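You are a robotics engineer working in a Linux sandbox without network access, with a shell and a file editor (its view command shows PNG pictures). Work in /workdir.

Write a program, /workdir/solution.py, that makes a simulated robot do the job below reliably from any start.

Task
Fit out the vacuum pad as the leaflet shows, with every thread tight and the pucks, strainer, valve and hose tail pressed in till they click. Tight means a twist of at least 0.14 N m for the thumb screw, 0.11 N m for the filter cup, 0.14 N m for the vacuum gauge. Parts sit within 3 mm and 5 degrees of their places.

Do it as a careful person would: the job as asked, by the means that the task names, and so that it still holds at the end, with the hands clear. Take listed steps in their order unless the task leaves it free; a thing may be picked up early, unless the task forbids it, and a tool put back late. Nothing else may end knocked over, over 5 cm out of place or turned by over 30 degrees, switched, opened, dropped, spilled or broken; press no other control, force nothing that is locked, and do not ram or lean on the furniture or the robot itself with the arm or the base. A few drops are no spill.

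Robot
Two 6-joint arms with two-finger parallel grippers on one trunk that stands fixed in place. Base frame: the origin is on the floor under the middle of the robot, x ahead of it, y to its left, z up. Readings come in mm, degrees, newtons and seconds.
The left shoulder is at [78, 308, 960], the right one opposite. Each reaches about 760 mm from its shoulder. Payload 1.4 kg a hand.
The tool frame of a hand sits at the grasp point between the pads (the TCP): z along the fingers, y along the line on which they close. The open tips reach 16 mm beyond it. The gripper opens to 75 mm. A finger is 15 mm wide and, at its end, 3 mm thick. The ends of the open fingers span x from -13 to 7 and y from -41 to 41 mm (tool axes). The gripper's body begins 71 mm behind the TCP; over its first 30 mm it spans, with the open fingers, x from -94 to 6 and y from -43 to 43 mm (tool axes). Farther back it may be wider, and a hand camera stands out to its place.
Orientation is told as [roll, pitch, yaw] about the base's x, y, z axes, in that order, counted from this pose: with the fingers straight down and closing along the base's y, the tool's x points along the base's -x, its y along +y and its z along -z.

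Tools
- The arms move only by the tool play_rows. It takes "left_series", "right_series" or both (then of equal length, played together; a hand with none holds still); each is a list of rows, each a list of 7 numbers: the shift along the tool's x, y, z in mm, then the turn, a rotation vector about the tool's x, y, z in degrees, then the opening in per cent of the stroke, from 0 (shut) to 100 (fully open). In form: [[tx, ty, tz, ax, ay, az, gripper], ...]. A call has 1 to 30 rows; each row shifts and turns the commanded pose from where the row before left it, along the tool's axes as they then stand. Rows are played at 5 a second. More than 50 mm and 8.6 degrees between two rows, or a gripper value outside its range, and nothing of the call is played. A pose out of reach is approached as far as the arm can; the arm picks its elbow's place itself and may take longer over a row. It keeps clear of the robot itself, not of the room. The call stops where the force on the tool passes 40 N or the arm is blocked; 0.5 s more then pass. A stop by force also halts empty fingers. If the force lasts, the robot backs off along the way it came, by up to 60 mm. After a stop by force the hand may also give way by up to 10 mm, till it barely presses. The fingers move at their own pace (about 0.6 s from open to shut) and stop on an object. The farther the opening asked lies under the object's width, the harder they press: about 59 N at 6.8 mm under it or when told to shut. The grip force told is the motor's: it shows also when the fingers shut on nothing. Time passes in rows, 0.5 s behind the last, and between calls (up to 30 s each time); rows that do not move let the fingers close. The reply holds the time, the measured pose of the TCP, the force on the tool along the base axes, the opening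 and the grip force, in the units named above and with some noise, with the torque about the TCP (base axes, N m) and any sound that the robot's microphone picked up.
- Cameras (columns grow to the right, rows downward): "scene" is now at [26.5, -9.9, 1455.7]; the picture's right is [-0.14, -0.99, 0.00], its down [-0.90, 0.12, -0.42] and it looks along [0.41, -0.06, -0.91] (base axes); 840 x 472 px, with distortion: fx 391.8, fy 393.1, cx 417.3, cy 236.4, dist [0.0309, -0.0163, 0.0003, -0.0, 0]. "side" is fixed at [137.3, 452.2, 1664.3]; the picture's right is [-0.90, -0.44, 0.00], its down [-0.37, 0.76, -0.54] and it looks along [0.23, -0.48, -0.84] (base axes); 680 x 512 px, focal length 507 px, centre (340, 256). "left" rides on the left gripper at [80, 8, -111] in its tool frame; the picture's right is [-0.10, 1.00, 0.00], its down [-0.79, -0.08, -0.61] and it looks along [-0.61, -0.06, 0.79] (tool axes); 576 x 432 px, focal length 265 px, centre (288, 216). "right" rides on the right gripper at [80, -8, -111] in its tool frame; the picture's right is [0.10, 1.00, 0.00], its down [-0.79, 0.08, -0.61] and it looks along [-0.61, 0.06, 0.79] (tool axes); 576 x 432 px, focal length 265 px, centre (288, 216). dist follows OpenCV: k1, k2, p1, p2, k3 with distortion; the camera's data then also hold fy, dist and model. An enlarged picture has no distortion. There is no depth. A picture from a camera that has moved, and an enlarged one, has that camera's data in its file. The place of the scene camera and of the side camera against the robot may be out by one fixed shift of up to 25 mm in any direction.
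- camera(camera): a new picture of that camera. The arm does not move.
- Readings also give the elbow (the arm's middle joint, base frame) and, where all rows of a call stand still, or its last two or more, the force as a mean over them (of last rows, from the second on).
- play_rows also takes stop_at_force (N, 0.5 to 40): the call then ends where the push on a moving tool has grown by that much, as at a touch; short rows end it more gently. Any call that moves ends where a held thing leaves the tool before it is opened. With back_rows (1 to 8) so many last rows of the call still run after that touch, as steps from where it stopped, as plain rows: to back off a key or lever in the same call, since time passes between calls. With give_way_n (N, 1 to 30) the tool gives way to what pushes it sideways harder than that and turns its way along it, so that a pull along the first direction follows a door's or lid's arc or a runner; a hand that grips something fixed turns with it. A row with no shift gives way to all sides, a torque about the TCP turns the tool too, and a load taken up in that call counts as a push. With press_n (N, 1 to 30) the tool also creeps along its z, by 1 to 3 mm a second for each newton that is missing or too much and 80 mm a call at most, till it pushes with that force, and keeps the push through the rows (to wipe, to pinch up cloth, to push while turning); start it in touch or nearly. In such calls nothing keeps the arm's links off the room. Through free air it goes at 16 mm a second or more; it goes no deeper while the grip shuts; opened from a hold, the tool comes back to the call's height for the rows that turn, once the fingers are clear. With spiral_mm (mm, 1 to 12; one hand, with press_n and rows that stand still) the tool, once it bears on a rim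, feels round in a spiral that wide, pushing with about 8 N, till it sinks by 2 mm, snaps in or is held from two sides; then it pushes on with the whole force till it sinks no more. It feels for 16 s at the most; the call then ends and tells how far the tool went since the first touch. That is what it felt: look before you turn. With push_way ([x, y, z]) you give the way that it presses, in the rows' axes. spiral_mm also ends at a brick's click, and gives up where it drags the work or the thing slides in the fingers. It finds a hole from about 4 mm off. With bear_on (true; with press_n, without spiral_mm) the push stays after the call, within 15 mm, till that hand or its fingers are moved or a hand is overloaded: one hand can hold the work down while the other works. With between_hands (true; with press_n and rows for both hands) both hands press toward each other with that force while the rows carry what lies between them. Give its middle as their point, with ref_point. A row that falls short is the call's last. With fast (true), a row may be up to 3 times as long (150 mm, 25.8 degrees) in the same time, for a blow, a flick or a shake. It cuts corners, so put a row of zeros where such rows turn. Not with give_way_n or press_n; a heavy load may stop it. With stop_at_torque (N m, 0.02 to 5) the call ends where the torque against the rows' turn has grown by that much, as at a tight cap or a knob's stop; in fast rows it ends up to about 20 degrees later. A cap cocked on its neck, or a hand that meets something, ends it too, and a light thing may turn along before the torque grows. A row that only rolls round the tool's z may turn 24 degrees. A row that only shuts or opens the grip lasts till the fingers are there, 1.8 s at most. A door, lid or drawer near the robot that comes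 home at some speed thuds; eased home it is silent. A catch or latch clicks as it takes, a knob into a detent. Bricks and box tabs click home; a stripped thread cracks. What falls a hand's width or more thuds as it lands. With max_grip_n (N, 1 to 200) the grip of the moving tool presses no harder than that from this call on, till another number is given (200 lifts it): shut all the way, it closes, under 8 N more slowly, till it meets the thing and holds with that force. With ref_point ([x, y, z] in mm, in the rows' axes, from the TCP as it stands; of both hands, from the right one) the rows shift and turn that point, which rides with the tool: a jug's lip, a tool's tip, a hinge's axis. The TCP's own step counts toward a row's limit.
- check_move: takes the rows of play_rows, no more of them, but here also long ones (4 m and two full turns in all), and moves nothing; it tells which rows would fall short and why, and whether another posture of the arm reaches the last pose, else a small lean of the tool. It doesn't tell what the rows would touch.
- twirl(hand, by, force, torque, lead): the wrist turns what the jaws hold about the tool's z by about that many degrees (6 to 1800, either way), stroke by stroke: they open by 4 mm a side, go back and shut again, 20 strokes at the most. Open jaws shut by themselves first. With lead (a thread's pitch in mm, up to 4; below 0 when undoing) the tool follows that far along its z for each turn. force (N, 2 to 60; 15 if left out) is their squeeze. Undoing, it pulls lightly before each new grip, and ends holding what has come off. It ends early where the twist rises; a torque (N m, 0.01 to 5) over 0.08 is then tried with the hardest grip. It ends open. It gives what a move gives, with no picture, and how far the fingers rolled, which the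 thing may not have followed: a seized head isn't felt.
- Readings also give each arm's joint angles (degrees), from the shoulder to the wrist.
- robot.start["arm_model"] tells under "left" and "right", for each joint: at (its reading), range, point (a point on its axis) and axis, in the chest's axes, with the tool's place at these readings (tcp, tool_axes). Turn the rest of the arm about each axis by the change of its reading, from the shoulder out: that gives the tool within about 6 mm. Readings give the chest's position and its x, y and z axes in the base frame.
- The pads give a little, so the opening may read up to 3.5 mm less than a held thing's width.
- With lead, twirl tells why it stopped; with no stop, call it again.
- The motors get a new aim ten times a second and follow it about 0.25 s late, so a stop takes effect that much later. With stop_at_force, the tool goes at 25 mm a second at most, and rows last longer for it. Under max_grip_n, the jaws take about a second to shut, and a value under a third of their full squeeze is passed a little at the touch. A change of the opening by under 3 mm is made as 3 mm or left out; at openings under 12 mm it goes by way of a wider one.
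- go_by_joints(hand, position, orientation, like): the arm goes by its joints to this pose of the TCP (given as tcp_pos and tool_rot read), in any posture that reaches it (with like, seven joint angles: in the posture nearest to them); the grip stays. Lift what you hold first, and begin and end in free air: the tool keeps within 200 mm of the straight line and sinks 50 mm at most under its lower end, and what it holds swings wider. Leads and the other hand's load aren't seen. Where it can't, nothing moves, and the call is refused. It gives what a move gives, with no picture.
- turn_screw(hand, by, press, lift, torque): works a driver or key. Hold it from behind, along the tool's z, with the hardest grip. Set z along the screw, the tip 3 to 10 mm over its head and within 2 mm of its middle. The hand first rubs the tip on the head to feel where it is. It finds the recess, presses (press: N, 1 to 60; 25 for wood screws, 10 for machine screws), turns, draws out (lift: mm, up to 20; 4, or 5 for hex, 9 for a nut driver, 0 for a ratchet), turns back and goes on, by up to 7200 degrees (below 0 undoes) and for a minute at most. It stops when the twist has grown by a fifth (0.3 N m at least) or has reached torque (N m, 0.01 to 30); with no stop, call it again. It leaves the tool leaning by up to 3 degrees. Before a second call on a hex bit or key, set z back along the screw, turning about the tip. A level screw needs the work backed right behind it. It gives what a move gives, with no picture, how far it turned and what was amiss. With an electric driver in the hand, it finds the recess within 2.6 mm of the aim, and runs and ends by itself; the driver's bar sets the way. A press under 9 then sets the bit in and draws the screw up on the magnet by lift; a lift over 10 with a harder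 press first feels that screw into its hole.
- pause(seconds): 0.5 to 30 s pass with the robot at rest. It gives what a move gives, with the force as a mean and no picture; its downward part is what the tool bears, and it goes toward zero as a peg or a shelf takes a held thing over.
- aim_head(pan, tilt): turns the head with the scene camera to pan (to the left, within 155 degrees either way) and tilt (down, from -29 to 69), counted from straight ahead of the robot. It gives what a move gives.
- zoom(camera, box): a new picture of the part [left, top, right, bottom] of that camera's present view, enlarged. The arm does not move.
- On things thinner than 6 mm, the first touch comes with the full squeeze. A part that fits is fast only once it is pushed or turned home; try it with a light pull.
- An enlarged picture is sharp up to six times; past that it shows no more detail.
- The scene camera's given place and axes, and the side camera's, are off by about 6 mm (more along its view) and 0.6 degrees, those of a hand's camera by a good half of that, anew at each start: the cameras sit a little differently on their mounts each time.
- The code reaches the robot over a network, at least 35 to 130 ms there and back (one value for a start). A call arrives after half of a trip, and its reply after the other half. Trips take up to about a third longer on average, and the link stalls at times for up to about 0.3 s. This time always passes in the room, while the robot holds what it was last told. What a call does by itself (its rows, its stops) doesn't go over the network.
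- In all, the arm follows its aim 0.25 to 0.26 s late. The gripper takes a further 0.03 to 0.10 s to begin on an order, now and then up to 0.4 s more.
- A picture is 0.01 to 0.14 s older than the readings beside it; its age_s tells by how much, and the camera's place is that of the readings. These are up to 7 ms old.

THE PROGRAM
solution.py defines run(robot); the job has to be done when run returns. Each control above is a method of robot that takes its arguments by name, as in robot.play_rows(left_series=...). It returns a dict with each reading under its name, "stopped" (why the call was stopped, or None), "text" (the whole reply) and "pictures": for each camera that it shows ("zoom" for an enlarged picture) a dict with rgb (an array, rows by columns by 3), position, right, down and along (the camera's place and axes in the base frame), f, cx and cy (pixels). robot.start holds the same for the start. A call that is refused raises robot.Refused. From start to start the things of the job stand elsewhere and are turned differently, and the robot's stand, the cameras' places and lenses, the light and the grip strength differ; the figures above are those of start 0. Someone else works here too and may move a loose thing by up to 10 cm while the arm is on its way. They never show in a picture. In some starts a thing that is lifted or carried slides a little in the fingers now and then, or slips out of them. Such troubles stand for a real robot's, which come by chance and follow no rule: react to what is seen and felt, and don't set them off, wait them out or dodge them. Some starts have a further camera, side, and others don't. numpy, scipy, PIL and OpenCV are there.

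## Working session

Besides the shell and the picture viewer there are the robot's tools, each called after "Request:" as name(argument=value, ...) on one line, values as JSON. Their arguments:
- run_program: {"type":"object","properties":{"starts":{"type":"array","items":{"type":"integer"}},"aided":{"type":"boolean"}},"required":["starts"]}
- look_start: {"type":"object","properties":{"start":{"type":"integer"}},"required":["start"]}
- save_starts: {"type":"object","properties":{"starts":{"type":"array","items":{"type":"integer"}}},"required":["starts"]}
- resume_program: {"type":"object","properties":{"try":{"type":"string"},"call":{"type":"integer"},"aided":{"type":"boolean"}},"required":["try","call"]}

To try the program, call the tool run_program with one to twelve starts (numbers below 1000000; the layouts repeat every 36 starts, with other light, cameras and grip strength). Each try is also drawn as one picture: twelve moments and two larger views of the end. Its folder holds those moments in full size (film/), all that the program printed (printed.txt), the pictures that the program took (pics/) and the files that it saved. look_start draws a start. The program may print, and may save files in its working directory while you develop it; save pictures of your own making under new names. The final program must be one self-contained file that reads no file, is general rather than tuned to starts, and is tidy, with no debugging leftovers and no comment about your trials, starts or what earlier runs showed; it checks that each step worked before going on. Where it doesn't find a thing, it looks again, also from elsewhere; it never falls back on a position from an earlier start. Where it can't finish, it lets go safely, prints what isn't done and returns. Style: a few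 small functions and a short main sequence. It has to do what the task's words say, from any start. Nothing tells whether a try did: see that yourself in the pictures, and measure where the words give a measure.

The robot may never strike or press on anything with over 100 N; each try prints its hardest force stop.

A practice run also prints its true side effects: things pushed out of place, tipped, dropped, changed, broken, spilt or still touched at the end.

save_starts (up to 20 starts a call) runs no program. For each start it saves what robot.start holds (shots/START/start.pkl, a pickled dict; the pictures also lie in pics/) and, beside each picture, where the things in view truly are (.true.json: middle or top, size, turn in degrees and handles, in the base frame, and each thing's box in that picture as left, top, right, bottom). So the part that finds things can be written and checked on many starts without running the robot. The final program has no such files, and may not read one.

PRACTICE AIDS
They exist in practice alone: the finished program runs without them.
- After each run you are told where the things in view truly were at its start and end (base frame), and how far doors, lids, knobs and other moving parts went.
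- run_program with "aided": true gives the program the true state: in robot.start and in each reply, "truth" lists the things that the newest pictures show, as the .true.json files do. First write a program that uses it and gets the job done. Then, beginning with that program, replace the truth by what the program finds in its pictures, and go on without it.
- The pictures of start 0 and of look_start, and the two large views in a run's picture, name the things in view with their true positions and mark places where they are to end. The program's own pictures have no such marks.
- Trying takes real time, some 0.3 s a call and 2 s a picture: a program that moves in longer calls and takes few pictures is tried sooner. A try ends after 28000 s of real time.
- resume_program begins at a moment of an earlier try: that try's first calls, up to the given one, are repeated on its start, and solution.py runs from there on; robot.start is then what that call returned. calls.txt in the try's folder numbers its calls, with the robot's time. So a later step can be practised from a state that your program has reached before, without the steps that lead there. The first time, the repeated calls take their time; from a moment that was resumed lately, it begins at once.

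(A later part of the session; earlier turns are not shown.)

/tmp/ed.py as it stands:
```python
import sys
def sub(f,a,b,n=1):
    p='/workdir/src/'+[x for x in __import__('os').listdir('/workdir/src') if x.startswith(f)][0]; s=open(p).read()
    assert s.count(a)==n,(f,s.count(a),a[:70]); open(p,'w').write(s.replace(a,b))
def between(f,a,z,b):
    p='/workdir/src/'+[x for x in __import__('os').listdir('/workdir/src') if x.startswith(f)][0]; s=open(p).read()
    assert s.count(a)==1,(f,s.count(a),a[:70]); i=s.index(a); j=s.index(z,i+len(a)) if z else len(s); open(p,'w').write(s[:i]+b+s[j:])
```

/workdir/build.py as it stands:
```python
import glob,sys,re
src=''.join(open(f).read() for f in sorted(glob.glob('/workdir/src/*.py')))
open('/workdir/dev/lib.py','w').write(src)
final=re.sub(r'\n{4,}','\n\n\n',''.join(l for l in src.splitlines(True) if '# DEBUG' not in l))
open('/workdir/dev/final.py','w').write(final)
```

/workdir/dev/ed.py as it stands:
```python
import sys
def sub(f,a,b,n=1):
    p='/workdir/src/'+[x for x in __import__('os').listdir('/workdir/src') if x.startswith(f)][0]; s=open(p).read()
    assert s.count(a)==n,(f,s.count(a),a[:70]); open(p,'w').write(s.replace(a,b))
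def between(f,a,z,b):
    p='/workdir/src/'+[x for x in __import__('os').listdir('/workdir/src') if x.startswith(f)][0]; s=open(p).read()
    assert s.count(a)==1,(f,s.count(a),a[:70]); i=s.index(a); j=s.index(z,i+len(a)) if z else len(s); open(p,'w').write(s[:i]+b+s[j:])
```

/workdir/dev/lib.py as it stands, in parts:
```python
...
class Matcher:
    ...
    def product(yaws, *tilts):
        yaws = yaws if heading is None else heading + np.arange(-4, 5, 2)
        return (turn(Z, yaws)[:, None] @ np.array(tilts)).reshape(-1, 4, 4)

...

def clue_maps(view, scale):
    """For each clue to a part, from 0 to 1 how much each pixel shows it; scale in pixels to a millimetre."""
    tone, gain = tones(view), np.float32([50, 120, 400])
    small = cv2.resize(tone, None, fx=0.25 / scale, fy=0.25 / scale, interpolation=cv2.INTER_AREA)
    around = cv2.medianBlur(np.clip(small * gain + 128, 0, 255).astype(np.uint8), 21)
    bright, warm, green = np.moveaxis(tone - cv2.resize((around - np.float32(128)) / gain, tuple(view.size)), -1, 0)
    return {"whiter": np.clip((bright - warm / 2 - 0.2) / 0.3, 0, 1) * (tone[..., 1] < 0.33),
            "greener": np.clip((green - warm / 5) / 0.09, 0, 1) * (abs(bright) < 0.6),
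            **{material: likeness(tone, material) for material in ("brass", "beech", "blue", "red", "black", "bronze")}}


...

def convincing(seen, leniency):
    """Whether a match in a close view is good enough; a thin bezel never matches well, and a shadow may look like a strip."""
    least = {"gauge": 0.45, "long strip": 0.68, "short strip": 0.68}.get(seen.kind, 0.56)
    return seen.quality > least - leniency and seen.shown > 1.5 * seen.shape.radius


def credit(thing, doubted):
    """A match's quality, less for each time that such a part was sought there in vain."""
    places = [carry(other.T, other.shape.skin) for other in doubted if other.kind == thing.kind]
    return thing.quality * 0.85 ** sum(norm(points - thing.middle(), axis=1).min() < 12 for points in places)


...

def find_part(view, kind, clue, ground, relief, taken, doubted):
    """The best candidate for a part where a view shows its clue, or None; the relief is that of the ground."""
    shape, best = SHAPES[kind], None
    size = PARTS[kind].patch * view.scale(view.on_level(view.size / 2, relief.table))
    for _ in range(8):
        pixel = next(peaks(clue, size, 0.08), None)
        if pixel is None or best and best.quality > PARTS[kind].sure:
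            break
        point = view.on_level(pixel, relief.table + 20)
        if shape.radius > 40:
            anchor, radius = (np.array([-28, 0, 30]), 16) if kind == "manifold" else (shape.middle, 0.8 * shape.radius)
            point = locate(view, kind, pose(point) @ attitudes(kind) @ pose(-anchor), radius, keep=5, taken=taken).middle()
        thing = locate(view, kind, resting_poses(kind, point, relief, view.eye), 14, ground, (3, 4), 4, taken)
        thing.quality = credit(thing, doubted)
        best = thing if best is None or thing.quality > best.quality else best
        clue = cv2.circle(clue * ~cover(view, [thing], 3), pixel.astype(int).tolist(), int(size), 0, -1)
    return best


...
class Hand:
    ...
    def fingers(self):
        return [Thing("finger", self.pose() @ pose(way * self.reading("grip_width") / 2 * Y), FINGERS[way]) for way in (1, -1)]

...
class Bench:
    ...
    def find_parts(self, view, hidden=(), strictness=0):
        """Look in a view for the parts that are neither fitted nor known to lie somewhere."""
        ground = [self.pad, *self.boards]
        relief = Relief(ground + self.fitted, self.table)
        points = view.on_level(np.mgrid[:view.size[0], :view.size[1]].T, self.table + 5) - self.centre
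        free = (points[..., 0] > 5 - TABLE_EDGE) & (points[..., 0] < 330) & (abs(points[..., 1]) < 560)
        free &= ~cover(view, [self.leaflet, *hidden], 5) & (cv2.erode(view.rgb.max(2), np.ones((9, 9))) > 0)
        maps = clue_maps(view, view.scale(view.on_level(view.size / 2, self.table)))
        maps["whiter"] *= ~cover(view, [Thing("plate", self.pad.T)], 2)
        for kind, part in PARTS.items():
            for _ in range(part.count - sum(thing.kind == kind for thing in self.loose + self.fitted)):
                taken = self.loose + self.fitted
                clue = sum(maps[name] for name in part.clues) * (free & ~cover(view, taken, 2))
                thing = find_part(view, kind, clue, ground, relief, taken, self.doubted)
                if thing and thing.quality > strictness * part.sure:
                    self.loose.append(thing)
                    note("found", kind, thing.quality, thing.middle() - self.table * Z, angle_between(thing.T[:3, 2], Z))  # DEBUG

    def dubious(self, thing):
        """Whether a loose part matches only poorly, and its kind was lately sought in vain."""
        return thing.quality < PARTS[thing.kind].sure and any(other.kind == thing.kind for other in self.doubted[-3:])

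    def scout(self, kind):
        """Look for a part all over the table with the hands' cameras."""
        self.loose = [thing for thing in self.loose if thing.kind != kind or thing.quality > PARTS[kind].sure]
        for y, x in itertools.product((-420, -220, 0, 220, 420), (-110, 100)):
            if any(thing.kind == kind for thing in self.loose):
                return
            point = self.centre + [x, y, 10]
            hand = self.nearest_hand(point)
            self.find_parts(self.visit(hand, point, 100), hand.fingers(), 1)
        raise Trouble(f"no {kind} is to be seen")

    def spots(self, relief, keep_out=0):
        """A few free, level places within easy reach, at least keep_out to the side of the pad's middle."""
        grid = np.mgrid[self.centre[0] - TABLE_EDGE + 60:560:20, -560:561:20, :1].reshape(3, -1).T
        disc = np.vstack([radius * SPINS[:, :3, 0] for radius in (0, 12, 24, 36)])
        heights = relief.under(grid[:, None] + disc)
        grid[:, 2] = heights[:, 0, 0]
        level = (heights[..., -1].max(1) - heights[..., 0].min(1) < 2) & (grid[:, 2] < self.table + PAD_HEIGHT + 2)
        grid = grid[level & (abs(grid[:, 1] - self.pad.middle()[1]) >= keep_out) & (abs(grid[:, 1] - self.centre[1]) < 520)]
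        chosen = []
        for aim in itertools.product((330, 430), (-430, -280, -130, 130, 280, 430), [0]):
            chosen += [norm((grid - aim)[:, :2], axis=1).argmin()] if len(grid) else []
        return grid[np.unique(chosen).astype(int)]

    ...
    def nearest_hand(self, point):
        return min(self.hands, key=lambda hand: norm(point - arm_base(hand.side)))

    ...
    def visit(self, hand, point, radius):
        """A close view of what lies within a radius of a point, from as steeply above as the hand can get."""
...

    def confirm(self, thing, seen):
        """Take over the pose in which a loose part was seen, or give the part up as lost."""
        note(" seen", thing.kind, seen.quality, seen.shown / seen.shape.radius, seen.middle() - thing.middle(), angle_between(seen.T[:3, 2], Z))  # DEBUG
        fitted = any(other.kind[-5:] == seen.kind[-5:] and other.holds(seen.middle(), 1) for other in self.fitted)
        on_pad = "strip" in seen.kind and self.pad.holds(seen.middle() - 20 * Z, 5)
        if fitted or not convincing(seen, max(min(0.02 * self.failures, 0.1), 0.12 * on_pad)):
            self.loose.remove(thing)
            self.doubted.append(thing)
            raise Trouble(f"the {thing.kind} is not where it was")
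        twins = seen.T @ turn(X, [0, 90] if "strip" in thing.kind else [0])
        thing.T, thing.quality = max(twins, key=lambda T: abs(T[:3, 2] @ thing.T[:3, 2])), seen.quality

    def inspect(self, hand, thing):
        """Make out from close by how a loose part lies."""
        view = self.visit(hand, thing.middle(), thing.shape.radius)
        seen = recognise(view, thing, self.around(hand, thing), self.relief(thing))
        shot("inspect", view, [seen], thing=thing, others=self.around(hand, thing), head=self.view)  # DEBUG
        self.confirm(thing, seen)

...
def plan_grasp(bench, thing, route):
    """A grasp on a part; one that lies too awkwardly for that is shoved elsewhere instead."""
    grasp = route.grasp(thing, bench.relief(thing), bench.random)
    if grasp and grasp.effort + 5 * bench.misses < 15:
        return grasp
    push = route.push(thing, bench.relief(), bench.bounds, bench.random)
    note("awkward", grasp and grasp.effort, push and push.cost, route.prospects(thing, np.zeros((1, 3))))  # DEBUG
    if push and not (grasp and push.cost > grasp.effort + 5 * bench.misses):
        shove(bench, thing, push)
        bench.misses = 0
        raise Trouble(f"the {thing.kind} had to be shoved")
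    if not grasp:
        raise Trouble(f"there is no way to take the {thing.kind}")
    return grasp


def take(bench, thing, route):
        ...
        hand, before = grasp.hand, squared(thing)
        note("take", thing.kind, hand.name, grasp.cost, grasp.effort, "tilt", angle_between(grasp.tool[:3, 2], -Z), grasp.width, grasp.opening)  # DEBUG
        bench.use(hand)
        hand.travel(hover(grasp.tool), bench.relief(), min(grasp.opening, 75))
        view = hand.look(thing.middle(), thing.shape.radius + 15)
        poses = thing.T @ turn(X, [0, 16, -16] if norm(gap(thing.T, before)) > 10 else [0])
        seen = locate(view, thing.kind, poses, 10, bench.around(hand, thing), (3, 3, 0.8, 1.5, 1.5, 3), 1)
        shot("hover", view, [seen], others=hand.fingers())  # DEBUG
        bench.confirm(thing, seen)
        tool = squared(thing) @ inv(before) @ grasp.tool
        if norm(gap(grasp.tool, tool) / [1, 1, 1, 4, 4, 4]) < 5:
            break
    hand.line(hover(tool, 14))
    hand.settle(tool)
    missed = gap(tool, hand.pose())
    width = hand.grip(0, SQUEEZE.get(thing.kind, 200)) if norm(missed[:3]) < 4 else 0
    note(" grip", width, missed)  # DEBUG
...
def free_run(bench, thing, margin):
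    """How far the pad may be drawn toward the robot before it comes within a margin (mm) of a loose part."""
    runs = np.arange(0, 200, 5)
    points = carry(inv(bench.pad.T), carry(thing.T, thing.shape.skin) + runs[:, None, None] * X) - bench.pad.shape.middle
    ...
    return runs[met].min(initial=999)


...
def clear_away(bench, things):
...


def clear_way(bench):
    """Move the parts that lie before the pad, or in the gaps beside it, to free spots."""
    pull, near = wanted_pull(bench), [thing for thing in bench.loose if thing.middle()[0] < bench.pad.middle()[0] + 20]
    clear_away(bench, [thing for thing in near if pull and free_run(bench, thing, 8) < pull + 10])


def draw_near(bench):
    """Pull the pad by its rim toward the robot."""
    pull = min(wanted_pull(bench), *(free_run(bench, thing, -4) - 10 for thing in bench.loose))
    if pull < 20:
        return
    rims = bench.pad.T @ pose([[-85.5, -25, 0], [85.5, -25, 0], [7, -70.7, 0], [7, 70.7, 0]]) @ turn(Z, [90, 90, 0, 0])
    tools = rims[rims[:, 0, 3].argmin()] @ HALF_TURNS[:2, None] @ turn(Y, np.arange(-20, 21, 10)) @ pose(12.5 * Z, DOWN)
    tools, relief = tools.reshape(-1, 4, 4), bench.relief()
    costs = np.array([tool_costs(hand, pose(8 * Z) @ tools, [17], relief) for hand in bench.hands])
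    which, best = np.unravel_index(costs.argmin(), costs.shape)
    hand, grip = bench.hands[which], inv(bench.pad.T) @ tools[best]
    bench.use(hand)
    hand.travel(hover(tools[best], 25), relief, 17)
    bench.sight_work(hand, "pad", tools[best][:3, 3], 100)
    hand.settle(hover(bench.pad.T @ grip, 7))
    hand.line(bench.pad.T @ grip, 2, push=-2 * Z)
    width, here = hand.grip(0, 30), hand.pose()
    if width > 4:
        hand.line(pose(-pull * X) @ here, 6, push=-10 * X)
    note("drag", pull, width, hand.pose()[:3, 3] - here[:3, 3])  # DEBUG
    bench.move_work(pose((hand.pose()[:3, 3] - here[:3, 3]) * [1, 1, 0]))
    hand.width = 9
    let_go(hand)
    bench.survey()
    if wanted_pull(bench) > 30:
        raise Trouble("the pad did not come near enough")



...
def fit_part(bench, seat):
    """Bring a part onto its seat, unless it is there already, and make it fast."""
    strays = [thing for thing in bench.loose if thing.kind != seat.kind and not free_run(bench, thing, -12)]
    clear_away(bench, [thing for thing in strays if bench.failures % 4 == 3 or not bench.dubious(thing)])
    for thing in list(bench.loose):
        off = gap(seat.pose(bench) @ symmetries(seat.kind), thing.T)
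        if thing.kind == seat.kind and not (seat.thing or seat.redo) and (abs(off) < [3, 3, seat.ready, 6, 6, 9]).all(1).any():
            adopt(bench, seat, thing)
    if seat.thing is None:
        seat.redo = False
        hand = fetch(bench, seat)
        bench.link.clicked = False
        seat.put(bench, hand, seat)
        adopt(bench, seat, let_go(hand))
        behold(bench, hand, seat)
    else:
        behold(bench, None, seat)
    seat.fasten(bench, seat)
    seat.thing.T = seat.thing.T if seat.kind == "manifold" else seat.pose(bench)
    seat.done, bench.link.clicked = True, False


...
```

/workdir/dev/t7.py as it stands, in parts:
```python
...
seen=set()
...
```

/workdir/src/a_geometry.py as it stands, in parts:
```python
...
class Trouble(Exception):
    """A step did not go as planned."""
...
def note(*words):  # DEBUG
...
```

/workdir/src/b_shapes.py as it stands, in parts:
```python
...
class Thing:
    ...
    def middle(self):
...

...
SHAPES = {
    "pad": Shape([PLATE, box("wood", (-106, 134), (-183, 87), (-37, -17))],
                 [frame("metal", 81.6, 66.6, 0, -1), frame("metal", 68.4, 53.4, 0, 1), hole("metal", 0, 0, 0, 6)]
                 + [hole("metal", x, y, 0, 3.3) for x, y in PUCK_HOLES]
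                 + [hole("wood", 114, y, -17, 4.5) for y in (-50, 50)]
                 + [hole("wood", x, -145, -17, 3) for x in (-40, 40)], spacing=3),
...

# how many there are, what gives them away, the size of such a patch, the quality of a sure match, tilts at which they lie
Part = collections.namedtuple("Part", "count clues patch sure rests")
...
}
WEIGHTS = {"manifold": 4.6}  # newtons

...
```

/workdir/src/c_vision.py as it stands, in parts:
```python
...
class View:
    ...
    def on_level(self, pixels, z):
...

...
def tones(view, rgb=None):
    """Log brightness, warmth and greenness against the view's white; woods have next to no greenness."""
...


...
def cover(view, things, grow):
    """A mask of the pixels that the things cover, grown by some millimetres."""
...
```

```bash
cd /workdir/dev; cat > p80.py <<'E'
from ed import *
between('b_','# how many there are, what gives','WEIGHTS =','''# how many there are, what gives them away, the size of such a patch, the least share of the part that shows it,
# the quality of a sure match, and the tilts at which they lie
Part = collections.namedtuple("Part", "count clues patch share sure rests")
PARTS = {
    "manifold": Part(1, ["brass"], 14, 0.02, 0.62, []),
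    "fence": Part(1, ["beech"], 30, 0.55, 0.72, []),
    "puck": Part(4, ["blue"], 10, 0.4, 0.7, [51, 90]),
    "valve": Part(1, ["red"], 8, 0.15, 0.55, [80, 90]),
    "long strip": Part(2, ["black"], 10, 0.62, 0.8, []),
    "short strip": Part(2, ["black"], 10, 0.62, 0.76, []),
    "gauge": Part(1, ["whiter", "black"], 30, 0.52, 0.52, [54, 90]),
    "screw": Part(2, ["black"], 14, 0.42, 0.62, [78, 90]),
    "strainer": Part(1, ["bronze"], 10, 0.4, 0.72, [64, 90]),
    "hose tail": Part(1, ["brass"], 8, 0.4, 0.62, [75, 90, 105]),
    "cartridge": Part(1, ["whiter"], 12, 0.09, 0.6, [90]),
    "cup": Part(1, ["greener"], 30, 0.25, 0.5, [90]),
}
''')
sub('d_','''def convincing(seen, leniency):''','''def substance(view, thing, maps, hidden=()):
    """A factor on a match's quality, under 1 where too little within its outline shows the part's clues, as with a shadow."""
    part, within = PARTS[thing.kind], cover(view, [thing], 0) & ~cover(view, hidden, 1)
    share = sum(maps[clue][within].sum() for clue in part.clues) / max(within.sum(), 1)
    return min(1, 0.3 + 0.7 * share / part.share)


def convincing(seen, leniency):''')
sub('d_','''def find_part(view, kind, clue, ground, relief, taken, doubted):
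    """The best candidate for a part where a view shows its clue, or None; the relief is that of the ground."""
    shape, best = SHAPES[kind], None
''','''def find_part(view, kind, maps, ground, relief, taken, doubted):
    """The best candidate for a part where the maps show its clues, or None; the relief is that of the ground."""
    shape, best = SHAPES[kind], None
    clue = sum(maps[name] for name in PARTS[kind].clues) * ~cover(view, taken, 2)
''')
sub('d_','thing.quality = credit(thing, doubted)','thing.quality = credit(thing, doubted) * substance(view, thing, maps)')
sub('g_','''        maps = clue_maps(view, view.scale(view.on_level(view.size / 2, self.table)))
''','''        maps = {name: clue * free for name, clue in clue_maps(view, view.on_level(view.size / 2, self.table)).items()}
''')
sub('g_','''                taken = self.loose + self.fitted
                clue = sum(maps[name] for name in part.clues) * (free & ~cover(view, taken, 2))
                thing = find_part(view, kind, clue, ground, relief, taken, self.doubted)
''','''                thing = find_part(view, kind, maps, ground, relief, self.loose + self.fitted, self.doubted)
''')
sub('d_','''def clue_maps(view, scale):
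    """For each clue to a part, from 0 to 1 how much each pixel shows it; scale in pixels to a millimetre."""
    tone, gain = tones(view), np.float32([50, 120, 400])
''','''def clue_maps(view, point):
    """For each clue to a part that lies about as far off as the point, from 0 to 1 how much each pixel shows it."""
    tone, gain, scale = tones(view), np.float32([50, 120, 400]), view.scale(point)
''')
between('g_','    def scout(self, kind):','    def spots(','''    def trusted(self):
        return [thing for thing in self.loose if not self.dubious(thing)]

    def scout(self, kind):
        """Look for a part all over the table with the hands' cameras; a poor match stands only if no better one is found."""
        poor = [thing for thing in self.loose if thing.kind == kind and thing.quality <= PARTS[kind].sure]
        self.loose = [thing for thing in self.loose if thing not in poor]
        for y, x in itertools.product((-420, -220, 0, 220, 420), (-110, 100)):
            if all(thing.kind != kind for thing in self.loose):
                point = self.centre + [x, y, 10]
                hand = self.nearest_hand(point)
                self.find_parts(self.visit(hand, point, 100), hand.fingers(), 1)
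        if all(thing.kind != kind for thing in self.loose):
            self.loose += poor
            if not poor:
                raise Trouble(f"no {kind} is to be seen")

''')
sub('g_','''    def confirm(self, thing, seen):
        """Take over the pose in which a loose part was seen, or give the part up as lost."""
''','''    def confirm(self, hand, view, thing, seen):
        """Take over the pose in which a loose part was seen, or give the part up as lost."""
        note(" substance", substance(view, seen, clue_maps(view, seen.middle()), hand.fingers()))  # DEBUG
        if self.failures < 10:
            seen.quality *= substance(view, seen, clue_maps(view, seen.middle()), hand.fingers())
''')
sub('g_','self.confirm(thing, seen)','self.confirm(hand, view, thing, seen)')
sub('h_','bench.confirm(thing, seen)','bench.confirm(hand, view, thing, seen)')
sub('h_','''    if not grasp:
        raise Trouble(f"there is no way''','''    if not grasp:
        bench.doubted += [Thing(thing.kind, thing.T)] * (bench.failures > 1)
        raise Trouble(f"there is no way''')
sub('h_','[thing for thing in bench.loose if thing.middle()[0] < bench.pad.middle()[0] + 20]','[thing for thing in bench.trusted() if thing.middle()[0] < bench.pad.middle()[0] + 20]')
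sub('h_','for thing in bench.loose))\n    if pull < 20','for thing in bench.trusted()))\n    if pull < 20')
sub('i_','''    strays = [thing for thing in bench.loose if thing.kind != seat.kind and not free_run(bench, thing, -12)]
    clear_away(bench, [thing for thing in strays if bench.failures % 4 == 3 or not bench.dubious(thing)])
''','''    strays = bench.loose if bench.failures % 4 == 3 else bench.trusted()
    clear_away(bench, [thing for thing in strays if thing.kind != seat.kind and not free_run(bench, thing, -12)])
''')
E
python3 p80.py && cd .. && python3 build.py; grep -n "clue_maps\|find_part(" src/*.py; ls dev/ck; ls shots | head -50
```

```text
src/d_survey.py:99:def clue_maps(view, point):
src/d_survey.py:172:def find_part(view, kind, maps, ground, relief, taken, doubted):
src/g_bench.py:99:        maps = {name: clue * free for name, clue in clue_maps(view, view.on_level(view.size / 2, self.table)).items()}
src/g_bench.py:103:                thing = find_part(view, kind, maps, ground, relief, self.loose + self.fitted, self.doubted)
src/g_bench.py:221:        note(" substance", substance(view, seen, clue_maps(view, seen.middle()), hand.fingers()))  # DEBUG
src/g_bench.py:223:            seen.quality *= substance(view, seen, clue_maps(view, seen.middle()), hand.fingers())
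b0.pkl
b1.pkl
b10.pkl
b11.pkl
b12.pkl
b13.pkl
b14.pkl
b15.pkl
b16.pkl
b17.pkl
b18.pkl
b19.pkl
b2.pkl
b20.pkl
b21.pkl
b22.pkl
b23.pkl
b3.pkl
b4.pkl
b5.pkl
b6.pkl
b7.pkl
b8.pkl
b9.pkl
c4.pkl
d0.pkl
d1.pkl
d10.pkl
d11.pkl
d12.pkl
d13.pkl
d14.pkl
d15.pkl
d2.pkl
d3.pkl
d4.pkl
d5.pkl
d6.pkl
d7.pkl
d8.pkl
d9.pkl
e34.pkl
e36.pkl
e37.pkl
e38.pkl
e41.pkl
e8.pkl
hr.pkl
p0.pkl
p1.pkl
p10.pkl
p11.pkl
p12.pkl
p13.pkl
p14.pkl
p15.pkl
p16.pkl
p17.pkl
p18.pkl
p19.pkl
p2.pkl
p20.pkl
p21.pkl
p22.pkl
p23.pkl
p3.pkl
p4.pkl
p5.pkl
p6.pkl
p7.pkl
p8.pkl
p9.pkl
s8.pkl
s8m.pkl
s8p.pkl
s8s.pkl
s8t.pkl
t1.pkl
t10.pkl
t16.pkl
t2.pkl
t22.pkl
t23.pkl
t3.pkl
t4.pkl
t6.pkl
t9.pkl
tips.pkl
tour1.pkl
tour10.pkl
tour16.pkl
tour2.pkl
tour22.pkl
tour23.pkl
tour3.pkl
tour4.pkl
tour6.pkl
tour9.pkl
wide4.pkl
wide8.pkl
0
1
10
11
12
13
14
15
16
17
18
19
2
20
21
22
23
3
4
5
6
7
8
9
```

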